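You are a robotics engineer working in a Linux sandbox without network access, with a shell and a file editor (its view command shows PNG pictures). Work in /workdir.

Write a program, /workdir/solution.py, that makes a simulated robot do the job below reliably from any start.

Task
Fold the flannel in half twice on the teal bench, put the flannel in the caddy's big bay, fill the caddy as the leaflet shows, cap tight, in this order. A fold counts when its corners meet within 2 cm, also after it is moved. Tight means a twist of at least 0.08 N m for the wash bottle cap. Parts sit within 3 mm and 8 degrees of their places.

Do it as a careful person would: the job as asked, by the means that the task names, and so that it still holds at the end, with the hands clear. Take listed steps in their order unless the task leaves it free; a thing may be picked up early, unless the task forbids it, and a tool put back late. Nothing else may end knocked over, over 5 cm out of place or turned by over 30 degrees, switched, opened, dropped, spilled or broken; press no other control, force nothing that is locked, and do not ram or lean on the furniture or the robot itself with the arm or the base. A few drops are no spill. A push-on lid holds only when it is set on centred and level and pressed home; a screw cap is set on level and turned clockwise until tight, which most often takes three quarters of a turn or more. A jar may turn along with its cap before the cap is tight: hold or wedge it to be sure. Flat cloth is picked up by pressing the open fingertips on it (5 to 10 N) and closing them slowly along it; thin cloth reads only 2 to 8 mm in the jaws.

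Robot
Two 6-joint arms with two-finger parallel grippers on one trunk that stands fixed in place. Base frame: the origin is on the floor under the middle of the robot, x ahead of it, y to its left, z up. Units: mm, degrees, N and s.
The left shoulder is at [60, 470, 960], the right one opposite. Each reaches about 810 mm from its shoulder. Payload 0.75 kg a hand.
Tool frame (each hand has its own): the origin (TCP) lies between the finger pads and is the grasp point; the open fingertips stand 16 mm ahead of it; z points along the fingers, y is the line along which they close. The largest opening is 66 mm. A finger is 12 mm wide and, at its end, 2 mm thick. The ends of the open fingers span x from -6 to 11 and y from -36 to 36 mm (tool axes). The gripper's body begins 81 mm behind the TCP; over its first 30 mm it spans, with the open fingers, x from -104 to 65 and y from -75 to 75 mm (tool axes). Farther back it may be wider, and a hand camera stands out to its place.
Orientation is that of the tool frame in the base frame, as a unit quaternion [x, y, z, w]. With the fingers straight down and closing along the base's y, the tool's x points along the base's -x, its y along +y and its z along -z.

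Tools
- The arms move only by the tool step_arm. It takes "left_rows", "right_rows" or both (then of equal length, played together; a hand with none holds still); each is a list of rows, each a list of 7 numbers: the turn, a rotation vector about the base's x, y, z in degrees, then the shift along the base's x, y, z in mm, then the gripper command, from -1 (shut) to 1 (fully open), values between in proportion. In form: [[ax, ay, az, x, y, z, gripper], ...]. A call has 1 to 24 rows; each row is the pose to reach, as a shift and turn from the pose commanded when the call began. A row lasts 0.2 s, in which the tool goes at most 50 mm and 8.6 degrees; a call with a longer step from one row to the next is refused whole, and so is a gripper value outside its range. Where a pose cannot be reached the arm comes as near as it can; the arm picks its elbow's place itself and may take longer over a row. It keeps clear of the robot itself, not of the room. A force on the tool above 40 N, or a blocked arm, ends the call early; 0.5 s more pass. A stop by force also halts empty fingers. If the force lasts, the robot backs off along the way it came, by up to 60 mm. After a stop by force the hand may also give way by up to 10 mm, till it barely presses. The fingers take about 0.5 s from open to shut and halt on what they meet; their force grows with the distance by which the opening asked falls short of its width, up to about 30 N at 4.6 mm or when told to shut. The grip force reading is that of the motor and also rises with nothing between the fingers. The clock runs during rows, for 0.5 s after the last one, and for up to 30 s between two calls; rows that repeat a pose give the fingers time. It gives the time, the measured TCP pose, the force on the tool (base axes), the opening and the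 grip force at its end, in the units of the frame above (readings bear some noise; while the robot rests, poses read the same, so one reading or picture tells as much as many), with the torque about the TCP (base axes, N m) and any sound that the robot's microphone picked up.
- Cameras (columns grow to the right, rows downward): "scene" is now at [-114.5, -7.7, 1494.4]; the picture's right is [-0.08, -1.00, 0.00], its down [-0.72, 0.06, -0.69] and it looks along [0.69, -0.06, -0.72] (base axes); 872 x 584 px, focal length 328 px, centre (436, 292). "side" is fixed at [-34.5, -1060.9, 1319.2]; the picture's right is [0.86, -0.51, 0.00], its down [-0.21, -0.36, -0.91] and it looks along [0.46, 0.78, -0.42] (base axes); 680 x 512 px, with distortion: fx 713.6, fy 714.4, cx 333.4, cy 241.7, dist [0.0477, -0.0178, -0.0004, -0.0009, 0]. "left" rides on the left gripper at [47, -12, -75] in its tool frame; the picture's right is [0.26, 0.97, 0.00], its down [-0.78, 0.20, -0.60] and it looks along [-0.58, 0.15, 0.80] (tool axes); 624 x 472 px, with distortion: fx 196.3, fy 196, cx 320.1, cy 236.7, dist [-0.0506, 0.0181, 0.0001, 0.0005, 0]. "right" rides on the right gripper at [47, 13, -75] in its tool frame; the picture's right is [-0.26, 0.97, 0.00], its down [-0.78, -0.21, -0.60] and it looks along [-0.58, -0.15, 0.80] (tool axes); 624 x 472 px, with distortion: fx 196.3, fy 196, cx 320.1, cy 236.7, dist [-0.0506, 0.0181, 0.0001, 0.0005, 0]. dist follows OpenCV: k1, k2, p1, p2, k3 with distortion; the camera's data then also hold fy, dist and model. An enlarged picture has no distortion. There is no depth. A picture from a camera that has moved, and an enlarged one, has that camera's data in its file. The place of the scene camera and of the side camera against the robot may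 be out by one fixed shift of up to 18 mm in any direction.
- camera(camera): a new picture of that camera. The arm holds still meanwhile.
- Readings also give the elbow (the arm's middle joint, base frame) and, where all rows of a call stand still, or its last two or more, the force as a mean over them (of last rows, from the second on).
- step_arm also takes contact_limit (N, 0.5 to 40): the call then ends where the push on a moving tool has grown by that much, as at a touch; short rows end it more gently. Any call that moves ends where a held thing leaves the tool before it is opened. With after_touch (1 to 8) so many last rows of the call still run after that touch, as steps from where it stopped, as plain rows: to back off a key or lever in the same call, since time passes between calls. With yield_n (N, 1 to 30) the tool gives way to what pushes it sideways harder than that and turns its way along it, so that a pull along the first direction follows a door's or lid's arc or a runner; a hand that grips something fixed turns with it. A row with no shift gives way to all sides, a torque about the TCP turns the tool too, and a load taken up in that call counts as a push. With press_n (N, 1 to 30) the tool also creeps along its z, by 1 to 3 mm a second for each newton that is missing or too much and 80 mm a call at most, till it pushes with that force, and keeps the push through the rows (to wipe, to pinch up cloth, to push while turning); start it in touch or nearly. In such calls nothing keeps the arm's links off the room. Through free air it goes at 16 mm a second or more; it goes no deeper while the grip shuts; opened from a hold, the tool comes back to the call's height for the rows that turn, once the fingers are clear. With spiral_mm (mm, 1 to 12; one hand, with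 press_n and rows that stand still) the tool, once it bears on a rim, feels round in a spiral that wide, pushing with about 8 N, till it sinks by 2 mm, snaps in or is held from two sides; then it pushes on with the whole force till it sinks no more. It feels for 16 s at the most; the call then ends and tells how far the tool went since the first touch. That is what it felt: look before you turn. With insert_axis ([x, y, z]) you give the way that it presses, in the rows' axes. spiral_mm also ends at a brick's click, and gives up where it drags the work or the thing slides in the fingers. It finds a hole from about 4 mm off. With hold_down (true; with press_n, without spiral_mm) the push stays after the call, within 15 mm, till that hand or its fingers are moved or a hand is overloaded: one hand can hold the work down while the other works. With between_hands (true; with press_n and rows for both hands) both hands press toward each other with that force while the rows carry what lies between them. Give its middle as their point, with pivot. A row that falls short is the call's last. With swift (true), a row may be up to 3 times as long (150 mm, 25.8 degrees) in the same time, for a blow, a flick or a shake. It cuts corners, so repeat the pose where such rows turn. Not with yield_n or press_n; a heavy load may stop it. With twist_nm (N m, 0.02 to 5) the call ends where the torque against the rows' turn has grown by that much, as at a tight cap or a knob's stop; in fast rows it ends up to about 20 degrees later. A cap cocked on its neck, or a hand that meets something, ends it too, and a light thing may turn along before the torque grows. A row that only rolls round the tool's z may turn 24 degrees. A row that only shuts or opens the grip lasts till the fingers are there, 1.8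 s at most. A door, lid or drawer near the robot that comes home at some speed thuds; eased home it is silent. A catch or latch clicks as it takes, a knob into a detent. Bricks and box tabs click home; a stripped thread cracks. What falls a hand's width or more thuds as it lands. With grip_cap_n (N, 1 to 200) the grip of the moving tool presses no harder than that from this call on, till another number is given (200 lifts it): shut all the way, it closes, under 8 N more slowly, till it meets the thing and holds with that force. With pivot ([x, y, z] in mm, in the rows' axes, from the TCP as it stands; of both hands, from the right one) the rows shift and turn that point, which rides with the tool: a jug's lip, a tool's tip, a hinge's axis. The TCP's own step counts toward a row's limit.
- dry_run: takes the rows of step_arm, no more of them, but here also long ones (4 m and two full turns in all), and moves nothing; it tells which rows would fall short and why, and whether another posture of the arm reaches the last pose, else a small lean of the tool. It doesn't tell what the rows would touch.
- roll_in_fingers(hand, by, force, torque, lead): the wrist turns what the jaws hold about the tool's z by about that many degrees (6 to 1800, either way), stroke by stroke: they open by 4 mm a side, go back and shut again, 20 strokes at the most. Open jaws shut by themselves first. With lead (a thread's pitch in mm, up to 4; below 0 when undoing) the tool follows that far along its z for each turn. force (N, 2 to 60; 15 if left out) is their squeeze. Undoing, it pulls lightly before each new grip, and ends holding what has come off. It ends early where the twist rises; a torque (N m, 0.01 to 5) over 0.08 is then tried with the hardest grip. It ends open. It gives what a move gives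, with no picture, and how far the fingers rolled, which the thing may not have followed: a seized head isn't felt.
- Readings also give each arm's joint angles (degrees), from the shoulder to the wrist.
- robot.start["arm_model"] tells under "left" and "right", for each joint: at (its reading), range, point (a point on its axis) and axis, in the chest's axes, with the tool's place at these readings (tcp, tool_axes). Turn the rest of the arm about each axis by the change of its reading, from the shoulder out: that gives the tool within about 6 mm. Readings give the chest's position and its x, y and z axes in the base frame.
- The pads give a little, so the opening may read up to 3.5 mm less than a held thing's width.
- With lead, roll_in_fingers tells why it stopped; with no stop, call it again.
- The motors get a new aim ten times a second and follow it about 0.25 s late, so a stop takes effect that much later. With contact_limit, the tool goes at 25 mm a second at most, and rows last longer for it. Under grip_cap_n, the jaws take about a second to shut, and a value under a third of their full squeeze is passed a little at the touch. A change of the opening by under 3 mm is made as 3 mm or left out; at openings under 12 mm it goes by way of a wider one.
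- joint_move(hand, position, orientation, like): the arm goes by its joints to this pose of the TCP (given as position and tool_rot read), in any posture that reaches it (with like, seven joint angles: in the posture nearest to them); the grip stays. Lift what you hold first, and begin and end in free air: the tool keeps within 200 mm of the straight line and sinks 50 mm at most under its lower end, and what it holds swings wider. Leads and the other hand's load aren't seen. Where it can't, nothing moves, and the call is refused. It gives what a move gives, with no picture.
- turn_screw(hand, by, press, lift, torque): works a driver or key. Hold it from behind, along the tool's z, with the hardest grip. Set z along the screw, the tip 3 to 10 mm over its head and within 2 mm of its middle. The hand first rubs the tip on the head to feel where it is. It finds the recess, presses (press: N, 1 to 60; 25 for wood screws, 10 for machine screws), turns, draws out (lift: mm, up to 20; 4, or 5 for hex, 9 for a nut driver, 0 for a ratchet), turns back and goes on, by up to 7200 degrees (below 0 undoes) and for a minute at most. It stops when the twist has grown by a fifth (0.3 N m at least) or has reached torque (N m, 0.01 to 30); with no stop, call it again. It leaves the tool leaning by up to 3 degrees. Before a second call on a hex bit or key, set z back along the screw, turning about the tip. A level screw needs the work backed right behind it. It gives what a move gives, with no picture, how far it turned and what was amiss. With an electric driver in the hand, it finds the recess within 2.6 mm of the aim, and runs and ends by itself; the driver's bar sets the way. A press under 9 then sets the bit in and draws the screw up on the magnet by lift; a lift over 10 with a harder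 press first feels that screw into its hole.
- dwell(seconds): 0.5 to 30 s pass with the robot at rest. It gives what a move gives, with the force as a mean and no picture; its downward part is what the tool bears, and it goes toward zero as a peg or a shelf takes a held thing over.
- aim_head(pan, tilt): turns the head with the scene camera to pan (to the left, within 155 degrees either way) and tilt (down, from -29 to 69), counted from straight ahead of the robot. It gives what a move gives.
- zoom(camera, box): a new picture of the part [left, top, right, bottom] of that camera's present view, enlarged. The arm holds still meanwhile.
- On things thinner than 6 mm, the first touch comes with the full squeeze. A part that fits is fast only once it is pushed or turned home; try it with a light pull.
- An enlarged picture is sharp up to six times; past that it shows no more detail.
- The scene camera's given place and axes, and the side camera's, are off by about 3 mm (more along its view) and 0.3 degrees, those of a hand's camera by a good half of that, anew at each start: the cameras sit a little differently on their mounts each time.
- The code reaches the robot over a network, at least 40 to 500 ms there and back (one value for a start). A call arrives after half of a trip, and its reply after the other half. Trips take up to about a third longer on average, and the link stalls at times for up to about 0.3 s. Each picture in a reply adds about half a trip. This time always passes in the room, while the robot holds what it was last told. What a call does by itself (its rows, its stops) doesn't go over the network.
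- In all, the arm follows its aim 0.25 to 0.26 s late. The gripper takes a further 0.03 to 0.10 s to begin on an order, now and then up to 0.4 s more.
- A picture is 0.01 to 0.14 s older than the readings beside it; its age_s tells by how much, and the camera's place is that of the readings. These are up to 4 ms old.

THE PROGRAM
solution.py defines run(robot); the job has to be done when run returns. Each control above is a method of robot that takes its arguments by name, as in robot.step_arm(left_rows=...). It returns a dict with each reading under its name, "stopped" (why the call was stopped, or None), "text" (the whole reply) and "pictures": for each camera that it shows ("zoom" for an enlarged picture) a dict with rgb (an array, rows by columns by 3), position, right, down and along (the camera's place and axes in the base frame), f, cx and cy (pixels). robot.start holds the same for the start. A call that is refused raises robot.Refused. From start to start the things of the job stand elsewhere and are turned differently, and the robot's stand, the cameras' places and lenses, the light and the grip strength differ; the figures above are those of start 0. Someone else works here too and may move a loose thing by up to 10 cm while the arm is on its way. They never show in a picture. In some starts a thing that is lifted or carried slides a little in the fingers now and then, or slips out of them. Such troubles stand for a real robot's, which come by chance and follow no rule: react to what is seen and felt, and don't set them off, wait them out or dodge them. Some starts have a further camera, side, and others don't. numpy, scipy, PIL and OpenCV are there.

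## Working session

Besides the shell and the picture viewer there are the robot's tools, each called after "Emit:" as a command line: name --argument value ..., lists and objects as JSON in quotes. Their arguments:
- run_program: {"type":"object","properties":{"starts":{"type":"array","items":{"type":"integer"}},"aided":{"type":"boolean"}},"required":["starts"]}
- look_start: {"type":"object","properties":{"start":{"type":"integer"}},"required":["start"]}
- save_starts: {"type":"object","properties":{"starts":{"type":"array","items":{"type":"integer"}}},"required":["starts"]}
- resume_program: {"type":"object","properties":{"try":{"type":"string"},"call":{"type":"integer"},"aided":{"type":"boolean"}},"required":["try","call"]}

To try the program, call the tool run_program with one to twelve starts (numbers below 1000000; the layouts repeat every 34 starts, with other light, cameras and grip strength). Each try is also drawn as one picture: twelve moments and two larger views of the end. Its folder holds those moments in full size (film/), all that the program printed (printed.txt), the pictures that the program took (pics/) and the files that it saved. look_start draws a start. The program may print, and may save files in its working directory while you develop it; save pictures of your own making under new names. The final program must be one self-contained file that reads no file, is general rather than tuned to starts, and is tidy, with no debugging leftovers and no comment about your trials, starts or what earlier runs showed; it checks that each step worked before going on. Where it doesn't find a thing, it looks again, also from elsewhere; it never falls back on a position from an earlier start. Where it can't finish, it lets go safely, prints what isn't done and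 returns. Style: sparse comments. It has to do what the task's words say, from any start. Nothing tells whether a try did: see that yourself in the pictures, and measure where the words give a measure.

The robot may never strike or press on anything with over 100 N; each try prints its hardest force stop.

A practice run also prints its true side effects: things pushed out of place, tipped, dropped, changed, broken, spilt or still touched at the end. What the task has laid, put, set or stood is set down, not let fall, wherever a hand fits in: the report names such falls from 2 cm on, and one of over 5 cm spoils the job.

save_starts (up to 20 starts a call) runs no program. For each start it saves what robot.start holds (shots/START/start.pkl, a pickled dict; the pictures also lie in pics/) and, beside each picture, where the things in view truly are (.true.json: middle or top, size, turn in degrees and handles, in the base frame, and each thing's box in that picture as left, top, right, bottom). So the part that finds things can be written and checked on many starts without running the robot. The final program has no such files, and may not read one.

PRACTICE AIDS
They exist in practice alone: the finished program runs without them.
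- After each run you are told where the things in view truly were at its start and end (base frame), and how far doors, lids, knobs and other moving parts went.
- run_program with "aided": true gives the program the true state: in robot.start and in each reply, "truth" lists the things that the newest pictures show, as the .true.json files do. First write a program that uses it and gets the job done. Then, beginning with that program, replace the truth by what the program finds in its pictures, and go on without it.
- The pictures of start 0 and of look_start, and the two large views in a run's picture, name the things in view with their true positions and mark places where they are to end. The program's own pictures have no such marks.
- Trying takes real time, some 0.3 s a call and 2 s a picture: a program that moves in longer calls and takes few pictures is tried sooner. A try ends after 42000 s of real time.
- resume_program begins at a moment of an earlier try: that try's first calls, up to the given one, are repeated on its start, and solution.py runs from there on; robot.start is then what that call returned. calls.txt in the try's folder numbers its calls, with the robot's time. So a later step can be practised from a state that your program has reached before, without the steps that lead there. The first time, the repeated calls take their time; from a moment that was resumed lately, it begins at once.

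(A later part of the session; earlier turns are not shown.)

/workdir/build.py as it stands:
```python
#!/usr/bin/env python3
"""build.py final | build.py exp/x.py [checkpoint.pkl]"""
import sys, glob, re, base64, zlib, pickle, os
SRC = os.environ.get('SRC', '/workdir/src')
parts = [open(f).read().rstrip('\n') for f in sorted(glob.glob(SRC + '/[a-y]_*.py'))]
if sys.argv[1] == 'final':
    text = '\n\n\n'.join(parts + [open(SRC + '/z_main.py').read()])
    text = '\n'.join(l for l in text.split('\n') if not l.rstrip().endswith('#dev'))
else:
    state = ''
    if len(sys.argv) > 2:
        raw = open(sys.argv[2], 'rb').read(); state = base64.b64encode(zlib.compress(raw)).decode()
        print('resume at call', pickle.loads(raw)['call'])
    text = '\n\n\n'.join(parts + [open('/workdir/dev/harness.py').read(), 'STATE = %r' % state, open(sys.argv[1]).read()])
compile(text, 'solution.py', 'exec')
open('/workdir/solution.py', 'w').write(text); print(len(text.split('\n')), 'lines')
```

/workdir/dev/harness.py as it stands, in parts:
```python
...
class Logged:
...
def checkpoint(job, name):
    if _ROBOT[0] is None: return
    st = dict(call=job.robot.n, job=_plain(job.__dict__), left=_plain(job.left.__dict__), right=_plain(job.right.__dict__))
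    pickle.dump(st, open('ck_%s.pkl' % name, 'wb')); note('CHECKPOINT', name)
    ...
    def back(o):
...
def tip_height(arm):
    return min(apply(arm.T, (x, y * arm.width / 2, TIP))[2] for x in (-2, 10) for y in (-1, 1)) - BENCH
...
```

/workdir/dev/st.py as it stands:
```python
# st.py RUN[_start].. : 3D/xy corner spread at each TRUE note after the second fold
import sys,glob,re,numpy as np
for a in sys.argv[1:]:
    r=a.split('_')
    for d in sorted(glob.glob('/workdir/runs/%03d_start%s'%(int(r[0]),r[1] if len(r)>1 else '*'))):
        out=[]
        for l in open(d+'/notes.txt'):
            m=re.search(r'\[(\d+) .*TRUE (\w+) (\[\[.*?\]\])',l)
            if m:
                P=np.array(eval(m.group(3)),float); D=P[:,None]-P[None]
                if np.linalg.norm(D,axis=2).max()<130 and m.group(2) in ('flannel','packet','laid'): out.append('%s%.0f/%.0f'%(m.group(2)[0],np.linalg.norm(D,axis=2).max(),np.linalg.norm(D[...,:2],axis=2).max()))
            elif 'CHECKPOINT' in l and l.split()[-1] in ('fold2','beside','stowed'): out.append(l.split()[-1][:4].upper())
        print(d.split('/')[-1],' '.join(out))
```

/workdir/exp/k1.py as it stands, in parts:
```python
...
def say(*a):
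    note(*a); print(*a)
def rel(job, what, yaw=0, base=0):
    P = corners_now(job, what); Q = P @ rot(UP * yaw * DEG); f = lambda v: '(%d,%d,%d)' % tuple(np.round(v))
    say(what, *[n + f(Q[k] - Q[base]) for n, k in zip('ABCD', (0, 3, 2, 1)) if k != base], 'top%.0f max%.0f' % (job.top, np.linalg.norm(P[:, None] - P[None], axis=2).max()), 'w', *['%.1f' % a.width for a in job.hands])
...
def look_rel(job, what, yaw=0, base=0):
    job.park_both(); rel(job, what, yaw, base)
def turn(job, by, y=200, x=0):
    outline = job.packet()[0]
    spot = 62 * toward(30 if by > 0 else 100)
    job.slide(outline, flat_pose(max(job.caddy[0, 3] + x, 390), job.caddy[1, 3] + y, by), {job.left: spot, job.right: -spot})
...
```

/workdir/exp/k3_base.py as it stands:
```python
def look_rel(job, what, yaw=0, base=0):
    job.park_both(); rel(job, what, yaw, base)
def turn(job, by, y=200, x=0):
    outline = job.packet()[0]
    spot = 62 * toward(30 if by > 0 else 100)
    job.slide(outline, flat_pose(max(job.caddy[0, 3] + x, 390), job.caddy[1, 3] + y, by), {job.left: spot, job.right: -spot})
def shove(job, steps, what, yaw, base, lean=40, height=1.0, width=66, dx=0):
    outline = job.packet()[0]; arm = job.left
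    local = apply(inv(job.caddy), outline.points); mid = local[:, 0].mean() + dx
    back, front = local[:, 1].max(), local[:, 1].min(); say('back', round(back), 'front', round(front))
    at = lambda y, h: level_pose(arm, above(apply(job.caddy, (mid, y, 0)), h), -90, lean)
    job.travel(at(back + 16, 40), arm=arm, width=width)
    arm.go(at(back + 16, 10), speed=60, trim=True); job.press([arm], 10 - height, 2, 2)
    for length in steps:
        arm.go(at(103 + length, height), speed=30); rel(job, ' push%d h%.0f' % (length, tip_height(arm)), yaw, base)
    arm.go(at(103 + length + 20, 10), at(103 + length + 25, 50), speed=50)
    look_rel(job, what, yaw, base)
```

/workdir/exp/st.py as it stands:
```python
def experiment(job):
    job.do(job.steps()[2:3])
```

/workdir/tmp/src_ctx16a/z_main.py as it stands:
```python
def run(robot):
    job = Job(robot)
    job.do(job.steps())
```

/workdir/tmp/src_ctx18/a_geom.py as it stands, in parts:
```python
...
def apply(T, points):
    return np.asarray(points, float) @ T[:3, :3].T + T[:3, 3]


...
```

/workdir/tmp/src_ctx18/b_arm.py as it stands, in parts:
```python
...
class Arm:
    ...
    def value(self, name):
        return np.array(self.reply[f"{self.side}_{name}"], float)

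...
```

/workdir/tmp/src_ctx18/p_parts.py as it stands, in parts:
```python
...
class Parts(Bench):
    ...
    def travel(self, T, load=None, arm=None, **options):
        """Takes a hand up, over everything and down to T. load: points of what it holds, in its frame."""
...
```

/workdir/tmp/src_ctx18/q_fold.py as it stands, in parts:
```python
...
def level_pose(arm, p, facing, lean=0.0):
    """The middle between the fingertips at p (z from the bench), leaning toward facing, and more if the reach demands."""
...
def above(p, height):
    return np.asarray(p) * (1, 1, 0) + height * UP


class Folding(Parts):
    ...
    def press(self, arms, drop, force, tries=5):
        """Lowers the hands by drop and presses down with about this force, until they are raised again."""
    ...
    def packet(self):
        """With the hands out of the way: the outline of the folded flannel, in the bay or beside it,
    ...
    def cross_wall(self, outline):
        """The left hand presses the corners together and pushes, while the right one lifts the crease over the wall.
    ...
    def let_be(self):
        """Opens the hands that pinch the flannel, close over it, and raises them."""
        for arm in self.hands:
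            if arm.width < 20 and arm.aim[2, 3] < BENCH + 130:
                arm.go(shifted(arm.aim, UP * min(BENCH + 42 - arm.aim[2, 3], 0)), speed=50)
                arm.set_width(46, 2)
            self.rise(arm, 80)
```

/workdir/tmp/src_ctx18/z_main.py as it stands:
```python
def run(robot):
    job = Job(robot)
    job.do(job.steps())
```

```bash
cd /workdir/dev && cat kv2.py; cat harness.py; python3 kv2.py 3 520 138_24:131,137,139,141,143,147
```

```text
# kv2.py cols width RUN_start:call,call ... [crop=x0,y0,x1,y1 fractions]
from lib import *
cols,w=int(sys.argv[1]),int(sys.argv[2]); ims=[];names=[]
for a in sys.argv[3:]:
    rs,sel=a.split(':'); r,s=rs.split('_'); sel=sel.split(',')
    calls=[int(x) for x in sel if x.isdigit()] or None; whats=[x for x in sel if not x.isdigit()]
    for v,k in kept_views(int(r),int(s),calls):
        if whats and k.get('what') not in whats: continue
        im=bgr(v.rgb); ims.append(cv2.resize(im,(w,int(w*.68)),interpolation=cv2.INTER_AREA)); names.append(rs+' '+k['file'][-7:-4]+' '+str(k.get('what')))
save(montage(ims,cols,names,1.0)); print(len(ims))
# ---- dev harness (never in the final file)
import pickle, time, base64, zlib, traceback
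np.set_printoptions(linewidth=200, suppress=True, precision=2)
_NOTES = []
class Logged:
    def __init__(s, robot, first=0):
        s._r = robot; s.n = first; s.start = robot.start; s.Refused = robot.Refused; s.log = [(first, 'start', {}, s._slim(robot.start))]
        s.truth = {}; s._truth(robot.start); s.clock = robot.start.get('clock', 0)
    def _truth(s, r):
        t = r.get('truth')
        if t: s.last_truth = t
    def _slim(s, r):
        r = dict(r); r['pictures'] = {k: {a: b for a, b in p.items() if a != 'rgb'} for k, p in (r.get('pictures') or {}).items()}
        return r
    def __getattr__(s, name):
        f = getattr(s._r, name)
        def call(**kw):
            r = f(**kw); s.n += 1; s.log.append((s.n, name, kw, s._slim(r))); s._truth(r); s.clock = r.get('clock', s.clock)
            if r.get('stopped'): note('STOP', r['stopped'])
            if 'heard' in r.get('text', ''): note('SOUND', [l for l in r['text'].split('\n') if 'heard' in l])
            return r
        return call
_ROBOT = [None]
def note(*a):
    r = _ROBOT[0]
    line = ('[%d %.0fs] ' % (r.n, r.clock) if r else '') + ' '.join(('%.2f' % x) if isinstance(x, float) else str(x) for x in a)
    _NOTES.append(line)
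    if r is None: print(line)
    else:
        with open('notes.txt', 'a') as f: f.write(line + '\n')
KEPT = ('Part', 'Solid', 'Pattern')
def _plain(o):
    if isinstance(o, View): return ('__view__', {k: v for k, v in o.__dict__.items() if k not in ('rgb', 'hidden')})
    if type(o).__name__ in KEPT: return ('__obj__', type(o).__name__, _plain(o.__dict__))
    if isinstance(o, dict): return {k: _plain(v) for k, v in o.items() if k not in ('robot', 'pictures', 'dev_at')}
    if type(o) in (list, tuple): return type(o)(_plain(v) for v in o)
    if type(o).__name__ == 'Arm': return ('__arm__', o.side)
    return o
def checkpoint(job, name):
    if _ROBOT[0] is None: return
    st = dict(call=job.robot.n, job=_plain(job.__dict__), left=_plain(job.left.__dict__), right=_plain(job.right.__dict__))
    pickle.dump(st, open('ck_%s.pkl' % name, 'wb')); note('CHECKPOINT', name)
def restore(robot, st):
    job = Job.__new__(Job); arms = {side: Arm.__new__(Arm) for side in ('left', 'right')}
    def back(o):
        if type(o) is tuple and len(o) > 1 and isinstance(o[0], str):
            if o[0] == '__arm__': return arms[o[1]]
            if o[0] == '__view__':
                v = View.__new__(View); v.__dict__.update(o[1]); v.hidden = np.zeros(v.size[::-1].astype(int), bool); return v
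            if o[0] == '__obj__':
                c = globals()[o[1]]; v = c.__new__(c); v.__dict__.update(back(o[2])); return v
        if isinstance(o, dict): return {k: back(v) for k, v in o.items()}
        if type(o) in (list, tuple): return type(o)(back(v) for v in o)
        return o
    for side, a in arms.items(): a.adrift = False; a.push = 0.0; a.__dict__.update(back(st[side])); a.robot = robot; a.limits[2, 0] = 19 * DEG
    job.__dict__.update(back(st['job'])); job.robot = robot
    job.__dict__.setdefault('area', job.caddy[:3, 3].copy())
    if isinstance(job.leaflet, Solid): job.leaflet = inv(job.leaflet.back) @ pose((-87, 0, 0))
    job.__dict__.setdefault('load', None)
    job.__dict__.setdefault('parts', [Part(name) for name in KINDS for _ in range(2 if name == 'adapter' else 1)])
    job.__dict__.setdefault('pattern', None); job.hands = job.left, job.right
    for p in job.parts: p.__dict__.setdefault('upset', False)
    return job
def keep(name, **things):
    pickle.dump(_plain(things), open('%s.pkl' % name, 'wb'))
def keep_view(view, **more):
    if _ROBOT[0] is None: return
    d = dict(view.__dict__); d['hidden'] = zlib.compress(np.packbits(d['hidden']).tobytes()); d['jpg'] = cv2.imencode('.png', d.pop('rgb'))[1]
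    pickle.dump(dict(view=('__view__', d), truth=_ROBOT[0].__dict__.get('last_truth'), **_plain(more)), open('view_%03d.pkl' % _ROBOT[0].n, 'wb'))
def true_thing(robot, name):
    return [t for t in robot.__dict__.get('last_truth', []) if t['name'] == name]
def run(robot):
    st = pickle.loads(zlib.decompress(base64.b64decode(STATE))) if STATE else None
    robot = Logged(robot, st['call'] if st else 0); _ROBOT[0] = robot; t0 = time.time()
    try:
        experiment(restore(robot, st) if st else Job(robot))
    except Exception:
        note(traceback.format_exc()); print(traceback.format_exc()[-150:])
    note('END wall', time.time() - t0, 'cpu', time.process_time())
    pickle.dump(robot.log, open('log.pkl', 'wb'))
def tip_height(arm):
    return min(apply(arm.T, (x, y * arm.width / 2, TIP))[2] for x in (-2, 10) for y in (-1, 1)) - BENCH
def cloth_note(job, view, what, **more):
    keep_view(view, what=what, **more)
    f = true_thing(job.robot, 'flannel'); c = true_thing(job.robot, 'record care caddy')
    if c: job.off = np.r_[job.caddy[:2, 3] - c[0]['centre'][:2], 0]
    if not f: return
    P = np.array(f[0]['own_corners']) + getattr(job, 'off', 0) - UP * BENCH
    D = np.linalg.norm(P[:, None] - P[None], axis=2)
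    note('   TRUE', what, np.round(P).astype(int).tolist(), 'top', f[0]['top_z'] - BENCH, 'AB %.0f DC %.0f max %.0f' % (D[0, 3], D[1, 2], D.max()))
def _stopped(self, *a):
    Exception.__init__(self, *a); note('STOPPED', *a)
Stopped.__init__ = _stopped
6
```

View /workdir/tmp/a.png

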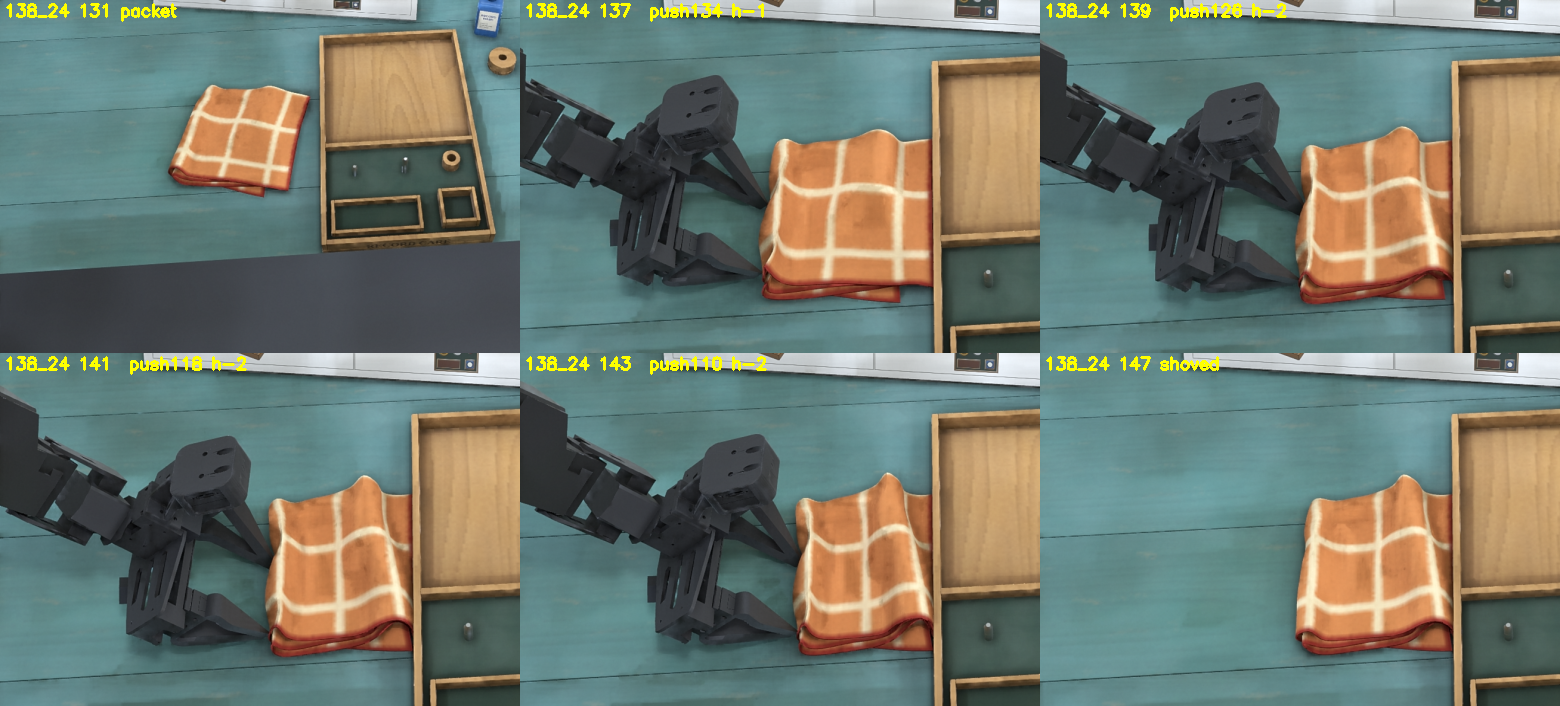

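```bash
cd /workdir && cat > /tmp/v.py <<'E'
def experiment(self):
    turn(self, 90); look_rel(self, 'turned', 180); checkpoint(self, 'turned2')
    shove(self, (152, 144, 136, 128), 'shoved', 180, 0, dx=0); checkpoint(self, 'shoved')
E
cat exp/k_base.py exp/k3_base.py /tmp/v.py > exp/k1.py; ./build.py exp/k1.py runs/137_start24/ck_turned.pkl; cd dev; python3 st.py 123
```

```text
resume at call 130
2289 lines
123_start22 FOLD f23/23
123_start24 FOLD f32/32
123_start28 FOLD f32/32
123_start5 FOLD f21/21
```

Emit:
resume_program --try "137_start24" --call 130 --aided true

```text
start 24: the program ran to its end; ended at 303 s after 30 calls; force stops 0; side effects: none; picture: runs/139_start24/film.png
truly, at the start (base frame, mm): flannel middle [406.0, 283.0, 741.0], its own corners [[210.0, 385.0, 741.0], [301.0, 98.0, 741.0], [592.0, 184.0, 741.0], [501.0, 472.0, 743.0]], 100% lying open; teal bench top [520.0, 80.0, 740.0], turned -90.0 degrees; caddy's big bay top [451.0, -70.0, 748.0], turned -90.0 degrees; velvet record brush middle [486.0, -302.0, 758.0], turned -178.0 degrees; record wash bottle middle [569.0, -226.0, 780.0], turned 74.0 degrees; record weight middle [655.0, -370.0, 758.0], turned -44.0 degrees; spindle adapter middle [381.0, -317.0, 749.0], turned 168.0 degrees; spindle adapter middle [318.0, -422.0, 749.0], turned -52.0 degrees; stylus brush middle [253.0, -250.0, 760.0], turned -116.0 degrees; wash bottle cap middle [305.0, -262.0, 749.0], turned 152.0 degrees; record care caddy middle [385.0, -70.0, 761.0], turned -90.0 degrees; leaflet middle [716.0, 76.0, 873.0], turned -98.0 degrees; brush stand middle [495.0, -235.0, 749.0], turned 180.0 degrees
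truly, at the end (base frame, mm): flannel middle [378.0, 107.0, 745.0], its own corners [[424.0, 34.0, 741.0], [458.0, 34.0, 743.0], [457.0, 36.0, 742.0], [450.0, 41.0, 741.0]], 27% lying open; teal bench top [520.0, 80.0, 740.0], turned -90.0 degrees; caddy's big bay top [451.0, -70.0, 748.0], turned -90.0 degrees; velvet record brush middle [486.0, -302.0, 758.0], turned -178.0 degrees; record wash bottle middle [569.0, -226.0, 780.0], turned 74.0 degrees; record weight middle [655.0, -370.0, 758.0], turned -44.0 degrees; spindle adapter middle [381.0, -317.0, 749.0], turned 168.0 degrees; spindle adapter middle [318.0, -422.0, 749.0], turned -52.0 degrees; stylus brush middle [253.0, -250.0, 760.0], turned -116.0 degrees; wash bottle cap middle [305.0, -262.0, 749.0], turned 152.0 degrees; brush stand middle [495.0, -235.0, 749.0], turned 180.0 degrees
turned B(-25,-15,0) C(-31,-10,1) D(-32,-7,2) top26 max33 w 0.0 0.0
back 285 front 117
 push152 h-2 B(-24,-15,0) C(-31,-10,1) D(-32,-7,2) top25 max33 w 66.0 0.0
 push144 h-2 B(-26,-11,0) C(-32,-6,1) D(-33,-3,2) top25 max33 w 65.7 0.0
 push136 h0 B(-26,-10,0) C(-32,-5,1) D(-33,-2,2) top30 max33 w 65.7 0.0
 push128 h-0 B(-27,-7,0) C(-34,-2,1) D(-35,0,2) top32 max35 w 65.7 0.0
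shoved B(-26,-7,0) C(-33,-2,1) D(-34,0,2) top23 max34 w 65.7 0.0
```

```bash
cd /workdir/dev && ls ../runs/139_start24 | grep view | tr '\n' ' '; python3 kv2.py 3 520 139_24:turned,shoved,148,150,152,154,156; for s in 5 22 28 24; do grep -h TRUE ../runs/123_start$s/notes.txt | tail -1; done
```

```text
view_131.pkl view_143.pkl view_144.pkl view_150.pkl view_152.pkl view_154.pkl view_156.pkl view_160.pkl [123 244s]    TRUE flannel [[442, 124, 1], [429, 117, 4], [428, 117, 2], [429, 107, 1]] top 25.00 AB 21 DC 2 max 21
[137 273s]    TRUE flannel [[303, 262, 1], [284, 259, 4], [280, 260, 2], [289, 263, 2]] top 26.00 AB 14 DC 5 max 23
[100 187s]    TRUE flannel [[389, 114, 1], [367, 91, 2], [371, 90, 1], [382, 97, 3]] top 30.00 AB 18 DC 4 max 32
[116 215s]    TRUE flannel [[349, 212, 1], [321, 201, 3], [321, 197, 2], [328, 193, 1]] top 27.00 AB 28 DC 4 max 32Traceback (most recent call last):
  File "/workdir/dev/kv2.py", line 10, in <module>
    save(montage(ims,cols,names,1.0)); print(len(ims))
         ~~~~~~~^^^^^^^^^^^^^^^^^^^^
  File "/workdir/tools_m.py", line 3, in montage
    h=max(i.shape[0] for i in ims); w=max(i.shape[1] for i in ims)
ValueError: max() iterable argument is empty
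```

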